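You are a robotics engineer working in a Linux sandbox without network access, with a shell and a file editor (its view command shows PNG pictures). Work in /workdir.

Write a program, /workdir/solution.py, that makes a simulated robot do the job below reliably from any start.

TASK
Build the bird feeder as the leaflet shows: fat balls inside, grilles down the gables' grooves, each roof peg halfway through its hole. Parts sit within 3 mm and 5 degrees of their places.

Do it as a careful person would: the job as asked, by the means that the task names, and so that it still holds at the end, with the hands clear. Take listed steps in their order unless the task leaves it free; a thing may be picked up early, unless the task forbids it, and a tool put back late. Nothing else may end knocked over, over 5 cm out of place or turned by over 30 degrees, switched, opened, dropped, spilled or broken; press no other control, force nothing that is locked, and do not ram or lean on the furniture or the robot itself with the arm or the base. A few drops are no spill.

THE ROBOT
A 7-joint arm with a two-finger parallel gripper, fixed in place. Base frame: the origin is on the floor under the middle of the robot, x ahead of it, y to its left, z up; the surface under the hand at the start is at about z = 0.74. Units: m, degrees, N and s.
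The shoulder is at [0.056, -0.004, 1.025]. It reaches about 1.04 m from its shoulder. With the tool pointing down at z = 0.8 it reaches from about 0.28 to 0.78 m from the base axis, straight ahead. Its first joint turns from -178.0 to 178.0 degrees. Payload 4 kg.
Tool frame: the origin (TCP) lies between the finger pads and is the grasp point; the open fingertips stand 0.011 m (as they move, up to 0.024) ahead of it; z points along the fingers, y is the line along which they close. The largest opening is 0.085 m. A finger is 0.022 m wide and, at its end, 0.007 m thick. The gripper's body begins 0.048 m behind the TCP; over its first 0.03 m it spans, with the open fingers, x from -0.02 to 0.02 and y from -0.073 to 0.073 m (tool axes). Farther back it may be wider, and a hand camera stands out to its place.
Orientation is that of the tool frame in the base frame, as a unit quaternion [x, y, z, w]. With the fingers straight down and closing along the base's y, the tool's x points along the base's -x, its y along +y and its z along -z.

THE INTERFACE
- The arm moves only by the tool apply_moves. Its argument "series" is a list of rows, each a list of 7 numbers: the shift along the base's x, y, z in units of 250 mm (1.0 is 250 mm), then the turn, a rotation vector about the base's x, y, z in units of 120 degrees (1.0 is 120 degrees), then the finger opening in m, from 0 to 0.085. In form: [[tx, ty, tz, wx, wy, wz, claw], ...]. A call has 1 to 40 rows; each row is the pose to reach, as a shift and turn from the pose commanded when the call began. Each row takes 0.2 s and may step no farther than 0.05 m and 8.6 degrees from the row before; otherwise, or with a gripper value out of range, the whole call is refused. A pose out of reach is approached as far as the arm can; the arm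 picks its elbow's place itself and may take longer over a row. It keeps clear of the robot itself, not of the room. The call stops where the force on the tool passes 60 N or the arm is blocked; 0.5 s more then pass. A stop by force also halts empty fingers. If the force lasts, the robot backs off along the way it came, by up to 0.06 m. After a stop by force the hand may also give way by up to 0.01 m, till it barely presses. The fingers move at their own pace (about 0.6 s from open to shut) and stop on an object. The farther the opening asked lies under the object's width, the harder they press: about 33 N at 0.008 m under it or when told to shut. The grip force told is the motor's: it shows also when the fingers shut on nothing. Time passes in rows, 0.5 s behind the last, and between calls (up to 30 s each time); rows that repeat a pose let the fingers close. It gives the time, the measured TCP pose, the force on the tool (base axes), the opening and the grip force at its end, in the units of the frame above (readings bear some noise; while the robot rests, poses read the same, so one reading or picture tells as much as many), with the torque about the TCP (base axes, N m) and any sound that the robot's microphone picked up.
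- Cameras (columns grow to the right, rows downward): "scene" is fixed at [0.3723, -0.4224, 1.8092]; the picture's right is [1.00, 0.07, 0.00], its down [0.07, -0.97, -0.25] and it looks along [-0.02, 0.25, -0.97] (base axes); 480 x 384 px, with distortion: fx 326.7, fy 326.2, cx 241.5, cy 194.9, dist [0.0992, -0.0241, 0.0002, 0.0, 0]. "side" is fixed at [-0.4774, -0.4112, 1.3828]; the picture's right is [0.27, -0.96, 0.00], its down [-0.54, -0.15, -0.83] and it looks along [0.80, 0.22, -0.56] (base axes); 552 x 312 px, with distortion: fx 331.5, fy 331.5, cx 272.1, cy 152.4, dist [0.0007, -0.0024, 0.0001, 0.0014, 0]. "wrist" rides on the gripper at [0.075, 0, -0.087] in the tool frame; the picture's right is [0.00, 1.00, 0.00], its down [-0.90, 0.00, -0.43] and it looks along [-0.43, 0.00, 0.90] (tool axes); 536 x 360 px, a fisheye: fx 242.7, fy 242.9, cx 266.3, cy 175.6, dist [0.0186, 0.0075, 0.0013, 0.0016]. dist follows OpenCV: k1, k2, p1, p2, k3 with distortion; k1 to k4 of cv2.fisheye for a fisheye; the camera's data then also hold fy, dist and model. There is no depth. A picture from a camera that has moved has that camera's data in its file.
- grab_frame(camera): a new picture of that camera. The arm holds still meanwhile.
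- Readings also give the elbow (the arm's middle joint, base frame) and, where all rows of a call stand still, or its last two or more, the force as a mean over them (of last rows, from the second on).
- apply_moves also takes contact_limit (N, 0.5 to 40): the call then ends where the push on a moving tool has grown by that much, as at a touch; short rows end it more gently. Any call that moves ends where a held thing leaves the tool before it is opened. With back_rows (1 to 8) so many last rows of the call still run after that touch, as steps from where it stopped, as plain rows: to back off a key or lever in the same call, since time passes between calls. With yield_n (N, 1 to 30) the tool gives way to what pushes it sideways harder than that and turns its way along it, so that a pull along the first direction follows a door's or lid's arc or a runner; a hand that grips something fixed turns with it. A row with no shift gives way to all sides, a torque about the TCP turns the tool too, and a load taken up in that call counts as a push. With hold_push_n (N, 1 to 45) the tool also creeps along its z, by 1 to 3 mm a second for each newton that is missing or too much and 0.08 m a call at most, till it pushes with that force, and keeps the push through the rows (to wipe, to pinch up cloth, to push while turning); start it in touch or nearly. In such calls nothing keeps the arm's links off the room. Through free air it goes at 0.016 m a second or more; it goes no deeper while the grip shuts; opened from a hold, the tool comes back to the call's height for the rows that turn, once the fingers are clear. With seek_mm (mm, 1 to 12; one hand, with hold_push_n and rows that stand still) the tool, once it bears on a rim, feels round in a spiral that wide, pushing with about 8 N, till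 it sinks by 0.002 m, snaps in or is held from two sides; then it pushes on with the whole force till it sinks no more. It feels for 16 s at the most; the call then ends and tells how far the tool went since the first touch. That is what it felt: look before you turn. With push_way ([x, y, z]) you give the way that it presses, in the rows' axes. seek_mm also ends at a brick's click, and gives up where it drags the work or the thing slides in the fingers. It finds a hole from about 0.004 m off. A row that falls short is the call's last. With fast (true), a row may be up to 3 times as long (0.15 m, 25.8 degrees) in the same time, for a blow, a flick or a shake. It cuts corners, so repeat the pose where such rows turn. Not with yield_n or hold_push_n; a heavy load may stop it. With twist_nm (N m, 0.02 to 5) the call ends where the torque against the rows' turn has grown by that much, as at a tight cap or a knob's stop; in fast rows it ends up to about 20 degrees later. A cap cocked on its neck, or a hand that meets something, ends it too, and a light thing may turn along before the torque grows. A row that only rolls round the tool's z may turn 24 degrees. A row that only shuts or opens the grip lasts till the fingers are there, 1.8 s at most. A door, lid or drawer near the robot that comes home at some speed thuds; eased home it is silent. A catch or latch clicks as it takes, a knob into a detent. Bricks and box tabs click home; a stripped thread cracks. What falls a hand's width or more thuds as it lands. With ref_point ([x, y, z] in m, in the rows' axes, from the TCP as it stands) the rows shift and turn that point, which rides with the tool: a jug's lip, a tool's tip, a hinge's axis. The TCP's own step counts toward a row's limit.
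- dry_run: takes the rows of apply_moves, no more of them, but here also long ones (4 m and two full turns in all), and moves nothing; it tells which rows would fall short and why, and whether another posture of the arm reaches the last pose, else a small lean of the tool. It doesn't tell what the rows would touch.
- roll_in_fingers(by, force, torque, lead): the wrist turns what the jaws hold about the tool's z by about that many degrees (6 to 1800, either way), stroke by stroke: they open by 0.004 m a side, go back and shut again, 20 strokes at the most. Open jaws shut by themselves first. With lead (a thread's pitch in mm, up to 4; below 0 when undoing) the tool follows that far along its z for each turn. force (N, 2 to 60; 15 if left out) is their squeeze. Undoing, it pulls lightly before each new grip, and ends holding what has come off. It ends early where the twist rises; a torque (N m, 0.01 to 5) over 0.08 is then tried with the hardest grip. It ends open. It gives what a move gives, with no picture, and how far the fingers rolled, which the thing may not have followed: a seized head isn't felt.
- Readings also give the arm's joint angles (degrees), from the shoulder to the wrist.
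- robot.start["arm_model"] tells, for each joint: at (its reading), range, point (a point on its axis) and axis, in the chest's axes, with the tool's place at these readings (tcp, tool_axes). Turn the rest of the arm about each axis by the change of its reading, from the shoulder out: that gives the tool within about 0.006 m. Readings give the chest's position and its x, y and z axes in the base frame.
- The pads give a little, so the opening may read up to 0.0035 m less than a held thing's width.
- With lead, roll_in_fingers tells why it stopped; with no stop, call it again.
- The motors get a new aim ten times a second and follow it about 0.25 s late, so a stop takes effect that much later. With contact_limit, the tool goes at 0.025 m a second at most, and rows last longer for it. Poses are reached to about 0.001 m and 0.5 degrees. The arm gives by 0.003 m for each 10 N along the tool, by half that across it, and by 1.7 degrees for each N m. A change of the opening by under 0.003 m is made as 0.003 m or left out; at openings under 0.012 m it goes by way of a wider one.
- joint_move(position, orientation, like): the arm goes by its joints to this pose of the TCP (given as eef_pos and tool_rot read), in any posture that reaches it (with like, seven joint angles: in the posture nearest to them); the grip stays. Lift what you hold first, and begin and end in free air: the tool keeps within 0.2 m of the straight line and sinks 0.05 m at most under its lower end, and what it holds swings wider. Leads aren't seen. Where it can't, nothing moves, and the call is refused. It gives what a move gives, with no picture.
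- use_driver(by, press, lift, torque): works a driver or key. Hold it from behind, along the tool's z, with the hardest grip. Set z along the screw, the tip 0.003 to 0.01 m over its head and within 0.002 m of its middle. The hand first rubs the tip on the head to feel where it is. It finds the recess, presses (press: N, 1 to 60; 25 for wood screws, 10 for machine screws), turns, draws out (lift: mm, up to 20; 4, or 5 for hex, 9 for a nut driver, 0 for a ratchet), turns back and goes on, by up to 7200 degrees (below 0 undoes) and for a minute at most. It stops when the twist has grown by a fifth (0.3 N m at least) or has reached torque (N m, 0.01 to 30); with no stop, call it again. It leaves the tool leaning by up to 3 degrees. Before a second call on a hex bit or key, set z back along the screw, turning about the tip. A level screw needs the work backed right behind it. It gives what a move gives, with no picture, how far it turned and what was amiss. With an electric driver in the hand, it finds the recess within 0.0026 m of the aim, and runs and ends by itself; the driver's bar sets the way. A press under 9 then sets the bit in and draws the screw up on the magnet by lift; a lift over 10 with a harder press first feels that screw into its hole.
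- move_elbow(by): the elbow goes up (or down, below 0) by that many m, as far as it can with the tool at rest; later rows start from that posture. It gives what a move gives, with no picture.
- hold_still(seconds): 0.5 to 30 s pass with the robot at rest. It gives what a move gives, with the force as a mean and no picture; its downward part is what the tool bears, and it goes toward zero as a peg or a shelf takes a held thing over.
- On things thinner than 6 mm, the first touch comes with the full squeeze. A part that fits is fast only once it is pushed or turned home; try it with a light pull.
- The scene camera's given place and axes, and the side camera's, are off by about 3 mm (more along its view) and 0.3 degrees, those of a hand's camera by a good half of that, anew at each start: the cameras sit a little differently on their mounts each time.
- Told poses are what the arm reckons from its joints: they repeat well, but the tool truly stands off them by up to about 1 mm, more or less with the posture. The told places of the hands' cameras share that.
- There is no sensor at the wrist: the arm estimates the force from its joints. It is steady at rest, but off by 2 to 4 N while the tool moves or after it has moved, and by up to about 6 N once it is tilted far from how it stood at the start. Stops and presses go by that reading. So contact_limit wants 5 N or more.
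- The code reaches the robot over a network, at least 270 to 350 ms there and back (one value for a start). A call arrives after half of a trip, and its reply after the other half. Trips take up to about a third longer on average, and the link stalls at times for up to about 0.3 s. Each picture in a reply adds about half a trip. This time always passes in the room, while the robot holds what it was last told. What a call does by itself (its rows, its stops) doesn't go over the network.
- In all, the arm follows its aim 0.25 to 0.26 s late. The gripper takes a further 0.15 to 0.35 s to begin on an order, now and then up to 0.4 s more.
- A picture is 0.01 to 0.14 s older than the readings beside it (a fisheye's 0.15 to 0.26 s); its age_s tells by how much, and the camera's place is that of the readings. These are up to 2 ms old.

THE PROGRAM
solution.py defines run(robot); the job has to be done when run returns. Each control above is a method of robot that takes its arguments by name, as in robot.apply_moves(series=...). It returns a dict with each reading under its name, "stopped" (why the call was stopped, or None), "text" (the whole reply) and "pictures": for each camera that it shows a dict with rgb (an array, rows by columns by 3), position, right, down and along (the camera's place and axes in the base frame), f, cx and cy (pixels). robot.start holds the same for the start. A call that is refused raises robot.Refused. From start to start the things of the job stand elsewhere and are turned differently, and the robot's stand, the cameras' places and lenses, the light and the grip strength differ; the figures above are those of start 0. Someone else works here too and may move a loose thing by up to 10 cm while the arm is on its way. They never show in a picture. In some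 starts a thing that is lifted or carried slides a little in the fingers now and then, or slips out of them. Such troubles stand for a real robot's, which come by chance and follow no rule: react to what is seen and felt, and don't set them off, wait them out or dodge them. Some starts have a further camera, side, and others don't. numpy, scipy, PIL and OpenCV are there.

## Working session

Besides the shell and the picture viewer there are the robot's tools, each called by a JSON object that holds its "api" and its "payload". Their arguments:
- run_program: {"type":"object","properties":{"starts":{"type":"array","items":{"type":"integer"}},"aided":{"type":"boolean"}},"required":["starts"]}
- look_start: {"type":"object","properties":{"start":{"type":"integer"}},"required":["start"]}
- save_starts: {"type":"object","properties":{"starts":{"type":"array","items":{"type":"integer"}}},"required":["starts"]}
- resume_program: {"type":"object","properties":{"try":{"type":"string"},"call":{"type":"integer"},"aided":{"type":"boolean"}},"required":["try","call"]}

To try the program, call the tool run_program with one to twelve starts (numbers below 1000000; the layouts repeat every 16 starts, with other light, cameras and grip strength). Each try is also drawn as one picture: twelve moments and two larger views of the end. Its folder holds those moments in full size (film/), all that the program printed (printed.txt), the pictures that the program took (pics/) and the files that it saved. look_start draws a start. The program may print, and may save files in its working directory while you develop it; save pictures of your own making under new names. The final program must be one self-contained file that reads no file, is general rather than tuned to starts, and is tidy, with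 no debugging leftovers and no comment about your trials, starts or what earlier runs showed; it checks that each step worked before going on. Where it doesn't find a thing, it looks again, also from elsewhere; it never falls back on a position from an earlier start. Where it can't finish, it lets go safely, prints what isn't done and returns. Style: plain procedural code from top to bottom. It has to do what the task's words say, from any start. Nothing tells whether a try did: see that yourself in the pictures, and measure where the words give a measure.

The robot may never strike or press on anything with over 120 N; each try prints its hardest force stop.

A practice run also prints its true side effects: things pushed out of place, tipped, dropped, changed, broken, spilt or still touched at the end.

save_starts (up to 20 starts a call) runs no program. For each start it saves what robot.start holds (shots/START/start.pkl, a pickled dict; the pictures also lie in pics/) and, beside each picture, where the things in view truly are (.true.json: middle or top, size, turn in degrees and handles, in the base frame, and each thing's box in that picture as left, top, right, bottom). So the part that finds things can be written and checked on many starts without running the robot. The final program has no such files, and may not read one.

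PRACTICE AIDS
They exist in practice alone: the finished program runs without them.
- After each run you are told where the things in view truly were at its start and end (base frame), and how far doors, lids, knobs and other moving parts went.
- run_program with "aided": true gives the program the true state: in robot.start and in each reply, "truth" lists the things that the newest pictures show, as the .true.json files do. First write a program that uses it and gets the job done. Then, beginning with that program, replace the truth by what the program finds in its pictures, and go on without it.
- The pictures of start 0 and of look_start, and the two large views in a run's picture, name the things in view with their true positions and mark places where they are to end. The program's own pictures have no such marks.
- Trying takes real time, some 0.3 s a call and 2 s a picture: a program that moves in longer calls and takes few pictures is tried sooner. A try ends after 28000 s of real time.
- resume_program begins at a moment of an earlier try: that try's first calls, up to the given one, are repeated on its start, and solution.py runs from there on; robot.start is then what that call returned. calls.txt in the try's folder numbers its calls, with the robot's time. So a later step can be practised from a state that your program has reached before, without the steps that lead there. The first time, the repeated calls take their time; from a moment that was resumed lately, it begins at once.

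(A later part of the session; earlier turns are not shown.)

```bash
cd /workdir && cat lg.sh; ls runs | tail -15; ls runs/034_start2024; grep -n "" runs/034_start2024/log.txt | sed -n '/^.*\[4[0-9][0-9]/,$p' | cut -c1-200 | head -150
```

```text
#!/bin/bash
# lg.sh RUN [extra patterns to drop]
grep -v "candidate\| found\| site\|\]  gable \[\|lined\|loose\|last look\|gripped\|^eef\|^tool\|^ft_\|^wid\|\]  stop ${2:+\\|$2}" $(ls -d /workdir/runs/$1 | tail -1)/log.txt | sed 's/\] vs truth/] vt/; s/ yaw [-0-9]* tilt/ t/g' | cut -c1-150
033_start2013
033_start2014
033_start2015
034_start2016
034_start2017
034_start2018
034_start2019
034_start2020
034_start2021
034_start2022
034_start2023
034_start2024
034_start2025
034_start2026
034_start2031
calls.txt
check.pkl
film
film.png
log.pkl
log.txt
pics
printed.txt
solution.py
377:[401/108] grip [-0. 0.04 -0. 0.08 -0. 0.05] 0.51 [-0. 0.04 -0. 0.08 -0. 0.05] 0 
378:[401/108] site [-0.02 -0.17 0.02 -0. 0. -0.03] 0.7 143
379:[401/108]  gable [0.37 -0.24 -0.07 0.01 0.08 0.09] 0.54
380:[401/108]  gable [-0.16 0.54 0. -0. -0.01 -0.] 0.12
381:[406/108]  lined [-7.44 0.03 123.05] [0.04 0.67 0.05]
382:[407/108]  stop stopped in row 16: the of 20 limit 6 [-0.6, -1.3, 1.1] [0.38, 0.04, -0.01]
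383:[407/108] put 1 109.22 [-7.69 0.32 105.7] [0.02 9.19 0.11] [-0.6, -1.3, 1.1] True False
384:[410/109]  swing 0.25 0000000000000000479999999999863200000000
385:[410/109]  swung [1.86 0. 0.42 0. 3.25 -0.] 
386:[412/110] grip [-0. 0.14 -0. -0.05 -0. 0.04] 0.43 [-0. 0.14 -0. -0.05 -0. 0.04] 0 
387:[414/111] grip [-0. 0.15 -0. -0.03 -0. 0.06] 0.49 [-0. 0.15 -0. -0.03 -0. 0.06] 0 
388:[414/111] site [0.22 -0.2 -0.01 0. -0. -0.] 0.7 145
389:[414/111]  gable [0.22 -0.16 -0.02 0. 0.05 0.03] 0.51
390:[414/111]  gable [-0.2 0.69 0.01 -0. -0.01 0.] 0.2
391:[419/111]  lined [-6.53 -0.32 124.03] [-0.16 1.06 0.08]
392:[421/111]  stop stopped in row 17: the of 20 limit 6 [0.3, -0.4, 2.1] [0.26, 0.06, -0.09]
393:[421/111] put 2 106.02 [1.88 0.33 102.72] [-0.06 8.39 0.4] [0.3, -0.4, 2.1] True False
394:[424/112]  swing 0.75 0000000000000000037999999999999998741000
395:[424/112]  swung [2.23 0. 0.76 0. 4. -0.] 
396:[426/113] grip [0. 0.29 -0. -0.03 -0. -0.1] 0.52 [0. 0.29 -0. -0.03 -0. -0.1] 0 
397:[428/114] grip [-0. 0.1 -0. -0.03 -0. 0.04] 0.44 [-0. 0.1 -0. -0.03 -0. 0.04] 0 
398:[428/114] site [0.11 -0.12 0.06 0. 0. -0.03] 0.7 138
399:[428/114]  gable [0.19 0.48 0.06 -0. 0.06 0.12] 0.5
400:[428/114]  gable [-0.11 0.46 0.01 -0. -0.01 -0.01] 0.19
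401:[431/114]  lined [-6.57 -0.28 123.57] [0.24 -0.48 0.14]
402:[432/114]  stop stopped in row 15: the of 20 limit 6 [-1.1, -1.1, 1.1] [0.26, 0.02, 0.02]
403:[432/114] put 3 109.52 [-7.37 0. 106.29] [0.13 8.08 0.42] [-1.1, -1.1, 1.1] True False
404:[435/115]  swing 0.25 0000000000000000278999999999999998741000
405:[435/115]  swung [2.35 0. 0.87 0. 4.25 -0.] 
406:[436/115]  off aim [1.31 -0.87 1.33 0.08 -0.36 0.24] 2.0
407:[437/116] grip [0. 0.29 -0. -0.03 -0. -0.1] 0.45 [0. 0.29 -0. -0.03 -0. -0.1] 0 
408:[439/117] grip [-0. 0.15 -0. -0.06 -0. 0.03] 0.41 [-0. 0.15 -0. -0.06 -0. 0.03] 0 
409:[439/117] site [0.19 -0.14 -0.02 0. 0. -0.04] 0.68 142
410:[439/117]  gable [0.14 0.48 0.04 -0.01 0.03 0.23] 0.49
411:[439/117]  gable [-0.18 0.69 0. -0. -0.01 -0.01] 0.26
412:[442/117]  lined [-6.61 0.3 122.96] [-0.07 0.16 -0.2]
413:[443/117]  stop stopped in row 16: the of 20 limit 6 [-0.9, -0.9, -0.6] [0.34, 0.02, -0.08]
414:[443/117] put 4 108.62 [-8.47 -0.32 105.24] [-0.1 8.57 0.07] [-0.9, -0.9, -0.6] True False
415:[446/118]  swing 0.0 0000000000000000589999999999864332100000
416:[446/118]  swung [2.35 0. 0.87 0. 4.25 -0.] 
417:[448/119] grip [-0. 0.19 -0. 0. -0. -0.04] 0.45 [-0. 0.19 -0. 0. -0. -0.04] 0 
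418:[450/120] grip [-0. 0.09 -0. -0.02 -0. 0.04] 0.51 [-0. 0.09 -0. -0.02 -0. 0.04] 0 
419:[450/120] site [0.13 -0.04 -0. -0. 0. -0.02] 0.69 147
420:[450/120]  gable [0.24 0.53 0.02 -0.01 0.03 0.29] 0.51
421:[450/120]  gable [-0.17 0.63 0.01 -0. -0.01 -0.01] 0.25
422:[453/120]  lined [-6.67 -0.26 124.61] [-0.28 0.61 0.05]
423:[457/121]  swing -3.0 0000000002478899999999999999999999999887
424:[459/121]  stop stopped in row 9: the of 10 limit 9 [0.8, -0.3, 1.9] [0.24, 0.05, 0.03]
425:[459/121] put 5 15.81 [-0.37 0.57 15.37] [-0.22 0.9 -0.06] [0.8, -0.3, 1.9] False False
426:[463/122]  swing 1.25 0000000000000000001799999999854332100000
427:[463/122]  swung [2.97 0. 1.42 0. 5.5 -0.] 
428:[465/123] grip [-0. 0.22 -0. -0.05 -0. -0.04] 0.41 [-0. 0.22 -0. -0.05 -0. -0.04] 0 
429:[467/124] grip [-0. 0.2 -0. -0.04 -0. -0.01] 0.44 [-0. 0.2 -0. -0.04 -0. -0.01] 0 
430:[467/124] site [-0.14 -0.02 -0. 0. 0. -0.06] 0.69 134
431:[467/124]  gable [0.4 0.18 0.01 -0. 0.09 0.16] 0.47
432:[467/124]  gable [-0.15 0.59 0. -0. -0.01 -0.01] 0.24
433:[469/124]  lined [-6.83 -0.11 122.72] [-0.17 0.58 0.03]
434:[470/124]  stop stopped in row 15: the of 20 limit 6 [-0.9, -0.7, 2.3] [0.33, 0.0, -0.02]
435:[470/124] put 6 109.84 [-7.49 0.13 106.38] [-0.08 8.69 0.04] [-0.9, -0.7, 2.3] True False
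436:[471/124] TROUBLE the grille doesn't go in
437:[475/124]  stop stopped in row 11: the of 20 limit 7 [-0.6, -0.9, 1.0] [0.25, 0.07, -0.09]
438:[478/124]  stop stopped in row 4: the of 9 limit 7 [-1.1, -0.5, 1.4] [0.23, -0.16, -0.1]
439:[480/124]  stop stopped in row 11: the of 20 limit 7 [0.5, -0.8, 1.7] [0.16, 0.16, -0.13]
440:[483/124]  stop stopped in row 4: the of 8 limit 7 [0.1, -1.9, 1.4] [0.33, 0.06, -0.08]
441:[485/124]  stop stopped in row 12: the of 20 limit 7 [-0.4, -0.4, 0.5] [0.16, 0.01, -0.06]
442:[487/124]  stop stopped in row 11: the of 20 limit 7 [0.4, -0.4, 0.9] [0.14, 0.21, -0.04]
443:[489/124]  stop stopped in row 11: the of 20 limit 7 [-0.2, -0.3, 0.7] [0.12, 0.03, -0.1]
444:[491/124]  stop stopped in row 11: the of 20 limit 7 [-0.5, -1.5, 0.6] [0.38, 0.06, -0.05]
445:[494/124]  stop stopped in row 4: the of 8 limit 7 [0.3, -0.8, 0.9] [0.22, 0.2, -0.1]
446:[496/124]  stop stopped in row 10: the of 20 limit 7 [-0.5, -1.1, 2.0] [0.32, 0.08, -0.05]
447:[498/124]  stop stopped in row 11: the of 20 limit 7 [-0.3, -1.2, 1.6] [0.28, 0.08, -0.17]
448:[500/124]  stop stopped in row 10: the of 20 limit 7 [-1.3, -1.4, 1.4] [0.27, -0.08, -0.16]
449:[502/124]  stop stopped in row 11: the of 20 limit 7 [-0.8, -2.1, 1.2] [0.34, 0.09, 0.08]
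450:[504/124]  stop stopped in row 12: the of 20 limit 7 [1.2, -0.9, 0.4] [0.1, 0.29, -0.09]
451:[511/126]  loose [-277.59 -88.76 29.85 -15.82 0.62 178.54] 0.66 plain 0.45
452:[511/126] located grille [-277.59 -88.76 29.85 -15.82 0.62 178.54] 0.66 0.73 
453:[511/126] plan 5.4 [179.24 -10.13 0.33] 20
454:[513/127] last look [-0.37 -0.2 -0.02 -0.02 -0.01 0.08] 0.73 
455:[516/127] gripped 3.6 36.5 [1.26 -0.66 -0.27 0.04 0.49 -0.07]
456:[520/128]  swing -0.75 0000000000000027899999999863000000000000
457:[520/128]  swung [0.83 0. 0.15 0. -0.75 0.] 
458:[522/129] grip [-0. 0. -0. -0.01 -0. 0.09] 0.4 [-0. 0. -0. -0.01 -0. 0.09] 0 
459:[524/130] grip [-0. -0.03 -0. -0.12 -0. 0.15] 0.4 [-0. -0.03 -0. -0.12 -0. 0.15] 0 
460:[524/130] site [0.04 -0.37 0.01 0. -0. -0.05] 0.67 144
461:[524/130]  gable [0.28 0.43 0.08 -0.01 0.04 -0.04] 0.54
462:[524/130]  gable [-0.03 0.11 0. -0. -0. -0.] 0.05
463:[527/130]  lined [-6.74 -0.28 124.29] [0.05 0.73 -0.06]
464:[531/131]  swing -0.5 0000000000000025789999999999999999873100
465:[534/131]  stop stopped in row 7: the of 8 limit 6 [1.3, -1.3, 1.3] [0.13, 0.31, 0.07]
466:[534/131] put 0 1.23 [0.2 0.09 1.19] [-0.03 0.08 -0.06] [1.3, -1.3, 1.3] False False
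467:[541/133]  loose [6.52 -30.37 39.5 0. -1.37 179.58] 0.57 plain 0.57
468:[541/133] located grille [1.35 -30.8 39.49 0.1 -0.06 -0.46] 0.57 0.7 
469:[541/133] site [0.21 0.07 -0.17 -0. 0. -0.07] 0.64 200
470:[541/133]  gable [0.25 -0.29 -0. 0. 0.01 -0.35] 0.63
471:[541/133]  gable [0.18 -0.41 0.2 0.01 0.03 0.19] 0.57
472:[541/133] FITTED grille 0.5 0.2 
473:[541/133]  splay 0.0 ['', '']
474:[541/133] ===== roof [0. 0. 118.] call 541 real 1676 cpu 108 clock 1128.5
475:[545/135]  loose [276.5 -10.27 13.05 0.1 0.01 89.82] 0.71 plain 0.71
476:[545/135] located roof [276.48 -10.22 13.18 0. -0. 89.83] 0.71 0.71 
477:[545/135] plan 0.0 [269.83 -0. -0.] 33
478:[546/135]  off aim [-2.1 0.68 -0.06 0.51 -0.04 -0.2] 2.0
479:[547/136] last look [-0.21 -0.25 -0.35 0.13 0.03 0.02] 0.68 
480:[550/136] gripped 17.9 37.9 [-0.36 -0.13 -0.29 -0.12 0.05 -0.29]
481:[554/137] grip [0.24 -0.1 -0.03 -0.18 -0.14 0.02] 0.53 [0.27 -0.23 -0.06 -0.3 -0.18 0.07] 0.54 
482:[556/138] grip [0.33 -0.1 -0.08 -0.15 -0.21 0.09] 0.56 [0.34 -0.18 -0.11 -0.25 -0.22 0.11] 0.56 
483:[556/138]  gable [0. 0. 0. 0. 0. 0.] 0.0
484:[556/138]  gable [0. 0. 0. 0. 0. 0.] 0.0
485:[561/138]  lined [-0.18 -0.46 33.87] [-0.37 0.03 -0.18]
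486:[563/139] grip [0.34 -0.06 -0.52 -0.13 -0.46 0.09] 0.58 [0.34 -0.12 -0.65 -0.18 -0.53 0.12] 0.58 
487:[565/139]  stop stopped in row 6: the of 9 limit 6 [-0.4, -1.6, 0.7] [0.25, -0.01, -0.05]
488:[565/139] put 0 4.27 [-0.29 0.07 4.26] [-0.05 -0.1 0.23] [-0.4, -1.6, 0.7] False False
489:[572/141]  loose [0.96 -0.21 117.34 -0.3  0.22 -179.79] 0.6 plain 0.6
490:[572/141] located roof [0.74 -0.18 117.3 0.09 -0.05 0.21] 0.6 0.57 
491:[572/141]  gable [0.08 -0.24 0.21 0. -0. 0.08] 0.57
492:[572/141]  gable [0.28 -0.18 0.31 0. 0.04 0.02] 0.51
493:[572/141] FITTED roof 0.7 0.4 
494:[572/141] ===== roof peg [-88. 0. 125.] call 572 real 1730 cpu 110 clock 1188.5
495:[576/143]  loose [78.61 -139.86 -9.86 1.24 0.05 -179.92] 0.75 plain 0.74
496:[576/143] located roof peg [78.64 -139.84 -9.78 -0.  0. 180.] 0.74 0.79 
497:[576/143] plan 14.3 [360. 0. 4.] 26
498:[578/144] last look [0.42 0.45 -0.21 -0. 0.07 0.08] 0.69 
499:[581/144] gripped 10.0 40.4 [0.07 0.28 0.01 0.15 0.05 -0.02]
500:[584/145] grip [0.11 -0.04 -0.07 0. -0.09 0.05] 0.58 [0.38 -0.06 -0.5 0.05 0. 0.1] 0.61 
501:[586/146] grip [-0.03 -0.08 -0.08 0. -0.1 0.02] 0.58 [0.17 -0.1 -0.33 0.08 -0.34 0.08] 0.59 
502:[586/146] site [-0.2 0.06 -0.01 0. -0. 0.15] 0.6 182
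503:[586/146]  gable [0.3 -0.23 0.35 0. 0.06 0.] 0.41
504:[586/146]  gable [0. 0. 0. 0. 0. 0.] 0.0
505:[591/146]  lined [-16.55 0.25 0.83] [-0.25 -0.16 0.08]
506:[595/147] grip [0.24 -0.02 -0. 0. 0.01 0.01] 0.5 [0.32 -0.05 -0.04 -0.12 0.09 0.11] 0.52 
507:[595/147]  gives [0.76 -0.42 0.21] 
508:[597/147] put 0 -6.87 [6.76 -0.41 0.7] [-0.18 0.31 0.19] [2.0, 1.2, 0.0] False False
509:[605/147] pushed 14.8 39.0 [-0.94 0.54 -0.01 0.27 -0.19 -0.11] [0.5, -0.5, 0.2]
510:[610/149]  loose [-89.09 -0.03 123.39 -0.02 -0.77 0.37] 0.73 plain 0.0
511:[610/149] located roof peg [-89.09 -0.03 123.39 -0.02 -0.77 0.37] 0.73 0.62 
512:[610/149]  gable [0.94 -0.36 -0.18 0.01 0.15 0.08] 0.59
513:[610/149]  gable [0.32 -0.62 0.29 0.01 0.06 0.05] 0.4
514:[610/149] FITTED roof peg 3.0 0.9 
515:[610/149] DEPTH [-3.03 -1.77] 39.1 1
516:[614/149] pushed 2.1 39.1 [-0.98 0.35 0.52 -0. 0.13 -0.14] [1.6, -1.1, 0.6]
517:[619/151]  loose [-85.78 0.01 123.62 -0. -0.37 0.15] 0.71 plain 0.0
518:[619/151] located roof peg [-85.78 0.01 123.62 -0. -0.37 0.15] 0.71 0.76 
519:[619/151]  gable [0.89 -0.34 -0.06 0.01 0.14 0.14] 0.59
520:[619/151]  gable [0.34 -0.56 0.29 0.01 0.06 0.06] 0.37
521:[619/151] FITTED roof peg 0.4 0.5 
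522:[619/151] DEPTH [0.34 1.54] 39.3 2
523:[619/151] ===== roof peg [88. 0. 125.] call 619 real 1825 cpu 112 clock 1288.9
524:[623/153]  loose [78.35 -184.72 -9.42 4.09 0.09 -179.48] 0.71 plain 0.7
525:[623/153] located roof peg [78.37 -184.77 -9.5  0.01 0. -179.94] 0.7 0.64 
526:[623/153] plan 14.3 [180.06 -0.01 -0.] 26
```

```bash
cd /workdir && wc -l src/*.py && cat src/g_run.py
```

```text
  144 src/a_geometry.py
  197 src/b_models.py
  436 src/c_sight.py
  187 src/d_motion.py
  204 src/e_find.py
  435 src/f_handle.py
  160 src/g_run.py
 1763 total


# ---------------------------------------------------------------- the job

LAST_VIEWS = [((-110, 0, 60), 150, 330, 10), ((0, -60, 40), 150, 270, 25), ((110, 0, 60), 150, 200, 10),
              ((0, 60, 40), 170, 270, -25)]


def fitted_at(seat):
    return next((part for part in S.parts if part.seat is not None and np.allclose(part.seat, seat)), None)


def splay(views):
    """How much farther apart than their feet the gables' tops stand. A grille that has missed a groove splays them."""
    poses = [leaning_pose(gable, views) for gable in standing_gables()]
    note('   splay', round(norm((poses[0] - poses[1]) @ (0, 0, 110, 1)) - 176, 1), [off(GABLE, P) for P in poses])
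    return norm((poses[0] - poses[1]) @ (0, 0, 110, 1)) - 176


def sits_right(part, views):
    """Whether a fitted part that was just measured is in its place on the floor."""
    measured = part.pose
    check_site(views)
    part.pose = measured
    distance, angle = misfit(part)
    note('FITTED', part.kind.name, round(distance, 1), round(angle, 1), true_seat(part.kind, part.pose))
    return distance < 2.7 and angle < 4.5 and not (part.kind is GRILLE and splay(views) > 3.5)


def next_loose(kind, seat):
    """The loose part of a kind that lies nearest to a seat; one that has given trouble has to wait."""
    loose = [part for part in S.parts if part.kind is kind and part.seat is None]
    lost = [part for part in loose if part.pose is None and part.last_seen is not None]
    if lost or all(part.pose is None for part in loose):
        search(kind, lost[0].last_seen if lost else None)
        S.unexplored = []
    found = [part for part in loose if part.pose is not None]
    if not found:
        raise Trouble(f"a {kind.name} wasn't found")
    return min(found, key=lambda part: (part.looks, norm((part.pose - seat)[:2, 3])))


def centre_peg(part):
    """Measures a peg in its hole and moves it toward halfway. Gives whether it is there."""
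    pushed_to = part.pose
    right = sits_right(part, locate(part))
    if part.looks == 1:
        part.standoff = np.clip(part.standoff + (inv(pushed_to) @ part.pose)[0, 3], 37, 41)
    depth = peg_depths(part).mean()
    note('DEPTH', peg_depths(part), round(part.standoff, 1), part.pushes)
    if depth < -min(2.0, 0.6 + 0.3 * part.pushes):
        push_peg(part, -0.3 - depth)
        return False
    if depth > 1.8 and part.looks > 1:
        draw_peg(part, depth + 6)
    return right and depth <= 1.8


def try_step(kind, seat):
    """Takes one step of the leaflet on from wherever it stands. Gives whether it is done."""
    part = fitted_at(seat) or next_loose(kind, seat)
    if kind is PEG and part.seat is not None:
        return centre_peg(part)
    views = locate(part, None if part.seat is None else seat_pose(kind, seat))
    if part.seat is not None and sits_right(part, views):
        return True
    if part.seat is not None and part.looks == 1:
        return False
    plan = plan_grasp(part, seat, views)
    if plan is None:
        set_aside(part, seat, views)
        return False
    note('plan', round(plan.cost, 1), angles_of(part.pose @ plan.spin @ plan.hold.tool), plan.opening)
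    take(part, plan)
    put(part, seat)
    if kind is PEG:
        push_peg(part, -3 - peg_depths(part).mean())
    return False


def recover():
    """After a trouble: lifts the hand clear, and sets down what it still holds or notes what it has lost."""
    part = S.held
    if part and not holding():
        points = apply(S.tool @ S.grip, np.vstack(part.kind.hulls))
        S.unexplored = [np.vstack([points - 25 * Z, points * (1, 1, 0) + TABLE * Z])]
        S.held, part.pose, part.last_seen = None, None, points.mean(axis=0)
        move(opening=S.hold.width + part.kind.gape, rest=2)
    move(shift(z=np.clip(190 - S.aim[2, 3], 0, 50)) @ S.aim, pace=8, contact_limit=12)
    if abs(S.reply["joint angles"][2]) > 80:
        high = shift(z=60) @ PARKED
        move(shift(z=high[2, 3] - S.aim[2, 3]) @ S.aim)
        if S.aim[2, 3] > (270 if S.held else 210):
            swing_to(high)
    if S.held:
        put_back(part)


def do_step(kind, seat):
    trouble = None
    for _ in range(14):
        try:
            if trouble:
                recover()
            trouble = None
            if try_step(kind, seat):
                return
        except (Trouble, S.robot.Refused) as error:
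            trouble = error
            note('TROUBLE', trouble)
    raise Trouble(trouble or f"a {kind.name} doesn't sit right")


def doubtful_steps():
    """Looks over the finished feeder. Gives the steps to go through again: a cup's if it seems to have moved, and
    those of the pegs, since fitting the second one rocks the first."""
    views = [look_at(*entry) for entry in LAST_VIEWS]
    check_site(views)
    doubtful = []
    for kind, seat in LEAFLET:
        if kind.filling:
            expected = seat_pose(kind, seat)
            pose, support = fit(kind, expected, views, (2, 2, 1, 0.3, 0.3, 1), None, blockers(fitted_at(seat)))
            note('LAST', kind.name, difference(expected, pose), round(support, 2), true_seat(kind, pose))
            if support < 0.3 or norm((pose - expected)[:3, 3]) > 2.5:
                doubtful.append((kind, seat))
    return doubtful + LEAFLET[-2:]


def clear_away():
    """Sets down whatever the hand still holds and takes the hand well away from the feeder."""
    try:
        recover()
        travel(PARKED, opening=85)
    except (Trouble, S.robot.Refused):
        if S.held:
            advance(shift(z=-300) @ S.aim, -Z, 0, 4, 6)
            let_go(S.hold.width + S.held.kind.gape)
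        move(shift(z=80) @ S.aim, pace=8, contact_limit=12)


def run(robot):
    S.robot, S.bench, S.mount_error = robot, shift(z=776), np.eye(4)
    S.floor, S.held, S.racks, S.unexplored, S.searches = part_of(FLOOR), None, [], UNEXPLORED, 0
    S.parts = [S.floor] + [part_of(kind) for kind, _ in LEAFLET]
    read(robot.start)
    S.aim, S.opening = S.tool, 85.0
    steps = LEAFLET[:]
    try:
        survey()
        for last_round in (False, True):
            while steps:
                checkpoint(*steps[0])
                do_step(*steps[0])
                steps.pop(0)
            steps = [] if last_round else doubtful_steps()
        print("The feeder is built.")
    except (Trouble, robot.Refused) as error:
        print(f"Stopped: {error}. Not done:", ", ".join(kind.name for kind, _ in steps) or "the last check")
    clear_away()
```

```bash
cd /workdir && cat src/f_handle.py
```

```text
# ---------------------------------------------------------------- taking and fitting parts

FINGER_ROOM = np.array(list(product((-14, 0, 14), (-50, -40, 40, 50), (-25, -10, 5))))
SPOTS = sorted(product(range(-315, 330, 45), (-190, -135), (BOARD,)), key=lambda spot: abs(spot[0] + 60))
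SPOTS += [(x, 0, 0) for x in (0, 45, -45)]
PECKS = np.array([0.35 * np.sqrt(k) * np.array([np.cos(2.4 * k), np.sin(2.4 * k)]) for k in range(18)])


def standing_gables():
    gables = [part for part in S.parts if part.kind is GABLE and part.seat is not None]
    return sorted(gables, key=lambda gable: gable.seat[0, 3])


def seat_pose(kind, seat):
    """Where a seat is now: on the floor, between the gables or in one of them."""
    gables = standing_gables()
    if kind is PEG:
        gable = gables[int(seat[0, 3] > 0)]
        return gable.pose @ inv(gable.seat) @ seat
    if kind in (GRILLE, ROOF):
        height = 100 if kind is GRILLE else 142
        left, right = (apply(inv(S.floor.pose) @ gable.pose, height * Z) for gable in gables)
        return S.floor.pose @ shift(*(left + right) / 2 - height * Z) @ turn(z=bearing(right - left)) @ seat
    return S.floor.pose @ seat


def way_in(kind, seat):
    """For the last stretch: where the hand leaves the part, the way it goes there and where it waits before."""
    pose = seat_pose(kind, seat)
    way = pose[:3, 0] if kind is PEG else -S.floor.pose[:3, 2]
    end = shift(*-kind.short * way) @ pose
    wait = -23 * way + 22 * Z if kind is PEG else (-0.35 * seat[0, 3] * (kind is BALL), 0, kind.entry + 24)
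    return end, way, shift(*wait) @ end


def tilt_of(T):
    return np.degrees(np.arccos(np.clip(-T[2, 2], -1, 1)))


def best_spin(kind, pose, hold, opening, lifts, obstacles, extra=lambda T: 0, margin=1.0):
    """Of the equal ways to lay a hold on a part, the handiest one that keeps clear: its cost and its spin."""
    solids, best = hand_solids(opening), (np.inf, None)
    tools = [pose @ spin @ hold for spin in kind.spins]
    options = [(0.35 * tilt_of(T) + 0.02 * abs(angles_of(T)[0] - 270), T, spin)
               for T, spin in zip(tools, kind.spins) if tilt_of(T) < 66 and posture(T)]
    for cost, T, spin in sorted(options, key=lambda option: option[0]):
        if cost > best[0]:
            break
        path = [T, T @ shift(z=-20), T @ shift(z=-45)] + [shift(*lift) @ T for lift in lifts]
        gap = clearance(T, solids, obstacles)
        if gap > margin and all(posture(P) and posture(shift(y=8) @ P) for P in path):
            gap = min([gap] + [clearance(P, solids, obstacles) for P in path[1:]])
            cost += 3 * max(0, 7 - gap) + 40 * max(0, 1 - gap) + extra(T)
            if gap > margin and cost < best[0]:
                best = cost, spin
    return best


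def best_landing(kind, seat, hold, obstacles):
    """The cost and spin of the handiest way to seat a part with this hold."""
    end, way, wait = way_in(kind, seat)
    lifts = [(wait - end)[:3, 3], -(kind.entry + 5) * way, -0.5 * kind.entry * way]
    return best_spin(kind, end, hold.tool, hold.width + 7, lifts, obstacles)


def ways_to_take(part, holds, obstacles, views, margin):
    """Those of some grasps by which the hand can take a part from a pose. One that has failed costs more."""
    def risk(T):
        failed = sum(np.exp(-(norm(turn_between(T, tried)) / 25) ** 2) for tried in part.tried)
        return 30 * failed + (60 * clutter(views, apply(T, FINGER_ROOM)) if part.kind is BALL and views else 0)

    plans = []
    for hold, gape in product(holds, (part.kind.gape, part.kind.gape / 2)):
        opening = min(85, hold.width + gape)
        cost, spin = best_spin(part.kind, part.pose, hold.tool, opening, [35 * Z], obstacles, risk, margin)
        if spin is not None:
            cost += hold.cost + 1.5 * (part.kind.gape - gape)
            plans.append(Record(cost=cost, hold=hold, spin=spin, opening=opening))
    return plans


def plan_grasp(part, seat, views):
    """The handiest grasp that both takes a part and sets it on a seat, or None."""
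    obstacles = surroundings(part)
    plans = ways_to_take(part, part.kind.grasps, obstacles, views, 1.0)
    totals = [plan.cost + best_landing(part.kind, seat, plan.hold, obstacles)[0] for plan in plans]
    return plans[np.argmin(totals)] if min(totals, default=np.inf) < np.inf else None


def holding():
    return abs(S.width - S.hold.width) < 5 and S.width > 1.2 and S.reply["finger_force"] > 3


def take(part, plan):
    """Grips a part as planned and lifts it clear."""
    kind, others = part.kind, blockers(part)
    part.tried.append(part.pose @ plan.spin @ plan.hold.tool)
    travel(part.tried[-1] @ shift(z=-45), plan.opening)
    pose, support = fit(kind, part.pose, [look()], (0.7, 0.7, 0.5, 0.2, 0.2, 0.4), None, others, NARROW)
    note('last look', difference(part.pose, pose), round(support, 2), off(kind, pose))
    if 0 < support < 0.3:
        part.tried.pop()
        raise Trouble(f"the {kind.name} has moved")
    tool = pose @ plan.spin @ plan.hold.tool
    if move(tool, pace=5, contact_limit=8) and norm((S.tool - tool)[:3, 3]) > 2.5:
        move(S.aim @ shift(z=-45), pace=10)
        raise Trouble(f"the hand met something on its way to the {kind.name}")
    move(opening=plan.hold.width - kind.squeeze)
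    move(rest=1)
    S.held, S.hold, part.pose = part, plan.hold, pose @ plan.spin
    part.home = part.pose if part.seat is None else part.home
    S.grip = S.grip_taken = shift(*(inv(S.tool) @ tool)[:3, 3] * (1, 0, 1)) @ inv(plan.hold.tool)
    note('gripped', round(S.width, 1), S.reply['finger_force'], difference(S.tool, tool))
    if not holding():
        let_go(plan.opening)
        lose(part, f"the fingers missed the {kind.name}")
    part.tried, part.doubted, part.looks = [], [], 0
    rise, part.seat = 35 + (kind.entry if part.seat is not None else 0), None
    stopped = move(shift(z=rise) @ S.aim, pace=6)
    if stopped:
        raise Trouble(stopped)


def let_go(opening):
    """Opens the fingers and draws them off the part."""
    move(opening=opening)
    move(rest=1)
    S.held = None
    move(S.aim @ shift(z=-20), S.aim @ shift(z=-45), pace=8)


def check_grip(view):
    """Measures how the held part sits in the fingers now. Gives whether it has slid or turned since the last look."""
    kind, tool, others = S.held.kind, tool_of(view), blockers(S.held)
    shown, whole = (len(visible_edges(kind, tool @ S.grip, view, screens)[0]) for screens in (others, []))
    if shown < 0.7 * whole:
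        note('   unseen', kind.name, shown, whole)
        return False
    pose, support = fit(kind, tool @ S.grip_taken, [view], np.add(kind.play, 0.01), tool, others, NARROW)
    slid, better = best_fit(kind, tool @ S.grip, [view], others, kind.sliding, tool, 14) if kind.sliding else (pose, 0)
    note('grip', difference(S.grip_taken, inv(tool) @ pose), round(support, 2), difference(S.grip_taken, inv(tool) @ slid), round(better, 2), off(kind, pose))
    if better > 1.15 * support + 0.03:
        pose, support, S.grip_taken = slid, better, inv(tool) @ slid
    if not holding() or (kind.sliding and support < 0.25):
        raise Trouble(f"the {kind.name} isn't in the fingers as it was")
    before, S.grip = S.grip, inv(tool) @ pose
    change = difference(before, S.grip)
    return norm(change[:3]) > 3 or norm(change[3:]) > 2.5


def swung(angle):
    """The grip of a grille that has swung by so much between the finger pads."""
    return shift(z=11) @ turn(y=angle) @ shift(z=-11) @ S.grip_taken


def swing_seen(view):
    """How far the grille has swung, told by where a gable's green begins beyond its lower corner."""
    angles = np.arange(-8, 12, 0.25)
    corners = np.array([apply(tool_of(view) @ swung(angle), (84, 0, -40)) for angle in angles])
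    green = sample(colour_map(view, "green"), project(view, corners)[0][None])[0]
    note('   swing', angles[np.argmax(np.r_[green[:-1] > 0.5, True])], ''.join(str(int(9 * g)) for g in green[::2]))
    return angles[np.argmax(np.r_[green[:-1] > 0.5, True])]


def measure_swing(level):
    """The camera sees a held grille only edge on, so its corner is shown against the top of a gable."""
    gable = max(standing_gables(), key=lambda gable: (inv(level) @ gable.pose)[0, 3])
    hover = shift(*apply(gable.pose, (-4, 0, 175)) - apply(level, (84, 0, -40))) @ level
    for _ in range(4):
        travel(hover @ inv(S.grip))
        angle = swing_seen(look())
        S.grip = S.grip_taken = swung(angle)
        note('   swung', difference(inv(GRILLE.grasps[0].tool), S.grip), off(GRILLE, S.tool @ S.grip))
        if not holding() or tilt_of(level @ inv(S.grip)) > 22:
            break
        if abs(angle) < 3.5:
            return
    raise Trouble("the grille isn't in the fingers as it was")


def floor_now(views):
    """The floor's pose as the views show it, or as it was if they show too little of it."""
    others = [planes - (0, 0, 0, 3) for planes in blockers(S.floor)]
    samples = sum(len(visible_edges(FLOOR, S.floor_measured, view, others)[0]) for view in views)
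    if samples < 60:
        return S.floor.pose
    pose, support = fit(FLOOR, S.floor_measured, views, (0.8, 0.8, 0.3, 0.04, 0.04, 0.3), None, others, (3.5,) + NARROW)
    note('site', difference(S.floor_measured, pose), round(support, 2), samples)
    if support > 0.4:
        return pose
    pose, better = best_fit(FLOOR, pose, views, others, (25, 25, 0.3, 0.04, 0.04, 6), tries=20)
    note('   site again', difference(S.floor_measured, pose), round(better, 2))
    if samples < 150 or better < max(0.5, 1.5 * support):
        return S.floor.pose
    S.floor_measured = pose
    return pose


def check_site(views):
    """Measures the floor and the standing gables afresh; what is fitted already goes along with the floor."""
    S.floor.pose = floor_now(views)
    for part in S.parts:
        if part.seat is not None:
            part.pose = S.floor.pose @ part.seat
    for gable in standing_gables():
        spread = (0.6, 0.6, 0.4, 0.05, 0.15, 0.4)
        pose, support = fit(GABLE, gable.pose, views, spread, gable.pose, blockers(gable), NARROW)
        note('   gable', difference(gable.pose, pose), round(support, 2))
        if support > 0.3:
            gable.pose = pose


def line_up(target, tip, way):
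    """Brings the tool to a pose so closely that the tip, given in the tool's frame, is on its line."""
    stopped = move(target, pace=4, contact_limit=8)
    for _ in range(4):
        miss, twist = apply(target, tip) - apply(S.tool, tip), turn_between(S.tool, target) @ way
        miss, twist = miss - (miss @ way) * way, twist * (abs(twist) > 0.2) * (S.held.kind in (PERCH, GRILLE, ROOF))
        if stopped or (norm(miss) < 0.35 and not twist):
            break
        stopped = move(nudge(S.aim, 0.7 * np.r_[miss, twist * way]))
    return stopped


def first_steps(kind, end, way, camera):
    """The poses by which a part gets its first hold. A long part dips one corner in, wiggles it outward into its
    place and is then levelled. A peg leans its gable over a little and circles till that drops onto it."""
    lead = kind.lead_in
    if kind is PEG:
        radii = np.sqrt(np.linspace(0, 1, 50)) * 1.7
        spiral = [(4, r * np.cos(15 * r), r * np.sin(15 * r)) for r in radii]
        return [end @ shift(depth - kind.entry, u, v) for depth, u, v in [(-2, 0, 0)] + spiral + [(4, 0, 0)]]
    if lead is None:
        return [shift(*-(kind.entry - depth) * way) @ end for depth in (-1.5, min(6, kind.entry - 1))]
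    pivot = shift(*np.multiply(lead.corner, (np.sign(apply(inv(end), camera)[0]), 1, 1)))
    side = np.sign(pivot[0, 3])
    wiggles = [(out, lead.wiggle * (-1) ** k) for k, out in enumerate(np.linspace(-3.5, -1, 5)) if lead.wiggle]
    places = [(-lead.margin, 0, -2, lead.tilt)]
    places += [(out, across, lead.depth, lead.tilt) for out, across in [(-lead.margin, 0)] + wiggles + [(lead.push, 0)]]
    places += [(lead.push, 0, lead.depth, 0), (0, 0, lead.depth, 0)]
    return [end @ shift(side * out, across, kind.entry - depth) @ pivot @ turn(y=side * tilt) @ inv(pivot)
            for out, across, depth, tilt in places]


def leaning_pose(gable, views):
    """A standing gable's pose in the views, free to lean along the floor."""
    return best_fit(GABLE, gable.pose, views, blockers(gable), (0.4, 0.4, 0.3, 0.1, 2, 0.3))[0]


def gable_gives_way(view, seat):
    """Whether a peg pushes its gable over instead of going into it."""
    gable = standing_gables()[int(seat[0, 3] > 0)]
    pose = leaning_pose(gable, [view])
    note('   gives', apply(inv(gable.pose) @ pose, 125 * Z) - 125 * Z, off(GABLE, pose))
    return apply(inv(gable.pose) @ pose, 125 * Z)[0] > 2.5


def advance(goal, way, beyond, pace, limit):
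    """Goes along a way till the tool is so far beyond a goal, or meets something. Gives why it stopped short."""
    left = (goal - S.tool)[:3, 3] @ way + beyond
    return move(shift(*left * way) @ S.aim, pace=pace, contact_limit=limit) if left > 1 else None


def put(part, seat):
    """Carries the held part to its seat, feels it in and lets go."""
    kind = part.kind
    spin = best_landing(kind, seat, S.hold, surroundings())[1]
    if spin is None:
        raise Trouble(f"the {kind.name} can't be fitted as it is held")
    shifted, allowed = True, 0 if kind is PEG else 3
    for attempt, (u, v) in enumerate({"roof peg": 3 * PECKS[:10], "grille": PECKS[:7]}.get(kind.name, PECKS)):
        end, way, wait = way_in(kind, seat)
        if kind is GRILLE:
            measure_swing(end @ spin)
        if attempt == 0 or kind is GRILLE:
            travel(wait @ spin @ inv(S.grip))
            check_grip(look())
        if shifted or attempt % 5 == 0 or kind is GRILLE:
            move(shift(*-(kind.entry + 5) * way) @ end @ spin @ inv(S.grip), pace=5, contact_limit=8)
            view = look()
            check_grip(view)
            check_site([view])
            end, way, _ = way_in(kind, seat)
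        end, hold = end @ (shift(0, u, v) if kind is PEG else shift(u, v)), spin @ inv(S.grip)
        steps = [pose @ hold for pose in first_steps(kind, end, way, (end @ hold @ MOUNT)[:3, 3])]
        tip = apply(inv(hold), kind.tip)
        stopped = line_up(steps[0], tip, way)
        note('   lined', apply(inv(end) @ S.tool, tip) - kind.tip, turn_between(steps[0], S.tool))
        lag = shift(*(S.aim - steps[0])[:3, 3])
        stopped = stopped or move(*[lag @ step for step in steps[1:]], pace=1.5, contact_limit=8 if kind is PEG else 6)
        shifted = False
        if not stopped:
            view = look()
            shifted = swing_seen(view) > 3 if kind is GRILLE else check_grip(view)
            shifted = shifted or (kind is PEG and gable_gives_way(view, seat))
        if not (stopped or shifted):
            advance(end @ hold, way, -4, 3, 9) or advance(end @ hold, way, 8 if kind is PEG else 4, 1, 6)
        left = (end @ hold - S.tool)[:3, 3] @ way
        note('put', attempt, round(left, 2), apply(inv(end) @ S.tool, tip) - kind.tip, turn_between(end @ hold, S.tool), S.reply['ft_force'], bool(stopped), shifted)
        if not holding():
            raise Trouble(f"the {kind.name} left the fingers")
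        allowed += 4 * (left < kind.entry - 4 and kind is not PEG)
        if left < min(allowed, max(3, kind.entry - 4), 15) and not shifted:
            if kind is PEG:
                move(shift(*min(0, left + 1) * way) @ S.aim, pace=2)
            part.pose, part.seat, part.looks = plainest(kind, S.tool @ S.grip), seat, 0
            let_go(S.hold.width + 7)
            return
        move(shift(*-(kind.entry + 4 - left) * way) @ S.aim, pace=4)
    raise Trouble(f"the {kind.name} doesn't go in")


def put_back(part):
    """Sets the held part down where it lay before. A grille that has swung levels itself on the board."""
    hold = S.hold.tool if part.kind is GRILLE else inv(S.grip)
    spin = best_spin(part.kind, part.home, hold, min(85, S.hold.width + 7), [34 * Z], surroundings(),
                     lambda T: 0.2 * norm(turn_between(T, S.aim)))[1]
    part.pose = part.home if spin is None else part.home @ spin
    home = part.pose @ hold
    above = risen(shift(z=34) @ home, surroundings())
    travel(above)
    for u, v in 2 * PECKS[:14]:
        move(shift(u, v) @ above, pace=6)
        advance(home, -Z, 2, 2, 7)
        if part.kind not in (GABLE, GRILLE) or (S.tool - home)[2, 3] < 8:
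            break
    let_go(S.hold.width + part.kind.gape)


def free_stands(part, obstacles):
    """Free poses in which a part can be set down: in a rack of its kind, on the board or on the feeder's floor."""
    kind = part.kind
    slots = [other.slot for other in S.parts if other.kind is kind and other.slot is not None]
    others = [other for other in S.parts if other is not part and other.pose is not None]
    for pose, slot, yaw in product(kind.in_rack, slots, (0, 180)):
        T = slot @ turn(z=yaw) @ pose
        above = shift(z=4 if pose[2, 2] < 1 else 30) @ T
        if clearance(above, kind.hulls, obstacles) > 2 and overlap(kind, T, others) < 0.2:
            yield T
    for stand in kind.stands:
        points = apply(stand, kind.shape.points)
        centred = shift(*-(points.min(axis=0) + points.max(axis=0))[:2] / 2, 2 - points[:, 2].min()) @ stand
        poses = (shift(*spot) @ centred for spot in SPOTS)
        yield from islice((T for T in poses if clearance(shift(z=12) @ T, kind.hulls, obstacles) > 11), 5)


def plan_regrasp(part, seat, views):
    """How to take a part that lies awkwardly and where to set it down, so that a few more moves get it to its seat."""
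    kind, obstacles = part.kind, surroundings(part)
    holds = kind.grasps + kind.regrasps
    plans, stands = ways_to_take(part, holds, obstacles, views, -2.5), list(free_stands(part, obstacles))
    if not plans or not stands:
        return None, None
    landings = [[best_spin(kind, stand, hold.tool, min(85, hold.width + kind.gape), [40 * Z], obstacles)
                 for hold in holds] for stand in stands]
    costs = np.array([[cost for cost, _ in row] for row in landings])
    to_seat = [best_landing(kind, seat, hold, obstacles)[0] for hold in kind.grasps]
    once_held = seating = np.r_[to_seat, np.full(len(kind.regrasps), np.inf)]
    for _ in range(3):
        from_stand = (costs + [hold.cost for hold in holds] + once_held).min(axis=1)
        by_stand = costs + from_stand[:, None] + 80
        once_held = np.minimum(seating, by_stand.min(axis=0))
    columns = [next(k for k, hold in enumerate(holds) if hold is plan.hold) for plan in plans]
    totals = by_stand[:, columns] + [plan.cost for plan in plans]
    row, choice = np.unravel_index(totals.argmin(), totals.shape)
    if totals.min() == np.inf:
        return None, None
    note('regrasp', round(totals.min()), len(plans), len(stands), len(holds))
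    return plans[choice], stands[row] @ landings[row][columns[choice]][1]


def set_aside(part, seat, views):
    """Moves a part that can't go straight to its seat to a better place."""
    plan, stand = plan_regrasp(part, seat, views)
    if plan is None and part.looks % 3 == 0:
        lose(part, f"there is no way to grip the {part.kind.name}")
    if plan is None:
        raise Trouble(f"there is no way to grip the {part.kind.name}")
    note('stand', p6(stand), plan.hold.width, round(plan.cost, 1), angles_of(part.pose @ plan.spin @ plan.hold.tool), angles_of(stand @ plan.hold.tool))
    take(part, plan)
    travel(shift(z=40) @ stand @ inv(S.grip))
    check_grip(look())
    part.home = stand
    put_back(part)


def misfit(part):
    """How far a part is off its seat, in mm and degrees. Ways in which its hole or grooves hold it count for less."""
    seat = seat_pose(PEG, part.seat) if part.kind is PEG else S.floor.pose @ part.seat
    free = {"roof peg": (1, 0.5, 0.3), "grille": (0.6, 1, 1)}.get(part.kind.name, 1)
    twins = [np.eye(4)] + [turn(z=180)] * (part.kind is not GABLE)
    angle = min(norm(turn_between(plainest(part.kind, seat @ twin), part.pose)) for twin in twins)
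    return norm((seat - part.pose)[:3, 3] * free), angle


def peg_depths(part):
    """How far a peg is beyond halfway, reckoned from its hole as that stands now and from the floor."""
    return np.array([(inv(seat) @ part.pose)[0, 3] for seat in (seat_pose(PEG, part.seat), S.floor.pose @ part.seat)])


def upright_tool(place):
    """The nearer of the two tool poses at a place that point down and close across its x axis."""
    tools = [place @ facing(heading) for heading in (0, 180)]
    return min(tools, key=lambda T: (not posture(T), norm(turn_between(T, S.aim))))


def push_peg(part, by):
    """Pushes a started peg on by so many mm with the shut fingers."""
    goal = seat_pose(PEG, part.seat) @ shift(peg_depths(part)[0] + by)
    way, tool = goal[:3, 0], upright_tool(goal @ shift(-part.standoff, 0, fingertip(0) - 2.5))
    start = shift(*-(by + 8) * way) @ tool
    travel(shift(z=40) @ start, opening=0)
    move(rest=2)
    if not move(start, pace=5, contact_limit=8):
        move(tool, pace=1.5, contact_limit=9, rest=2)
    note('pushed', round(by, 1), round(part.standoff, 1), difference(S.tool, tool), S.reply['ft_force'])
    part.pose = plainest(PEG, goal @ shift(max(-by, (S.tool - tool)[:3, 3] @ way)))
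    part.looks, part.pushes = 0, part.pushes + 1
    move(shift(*-8 * way) @ S.aim, shift(*45 * Z - 8 * way) @ S.aim, pace=8)


def draw_peg(part, by):
    """Draws a peg that has gone too far back by its outer end."""
    hole = seat_pose(PEG, part.seat)
    tool = upright_tool(hole @ shift(-21.5, 0, fingertip(10) - 3.2))
    travel(shift(z=40) @ tool, opening=22)
    if not move(tool, pace=5, contact_limit=8):
        move(opening=10 - PEG.squeeze)
        move(rest=1)
        move(shift(*-by * hole[:3, 0]) @ S.aim, pace=1.5, contact_limit=12)
        part.pose = shift(*(S.tool - tool)[:3, 3] @ hole[:3, 0] * hole[:3, 0]) @ part.pose
    note('drawn', round(by, 1), difference(S.tool, tool), S.width, S.reply['ft_force'])
    let_go(22)
```

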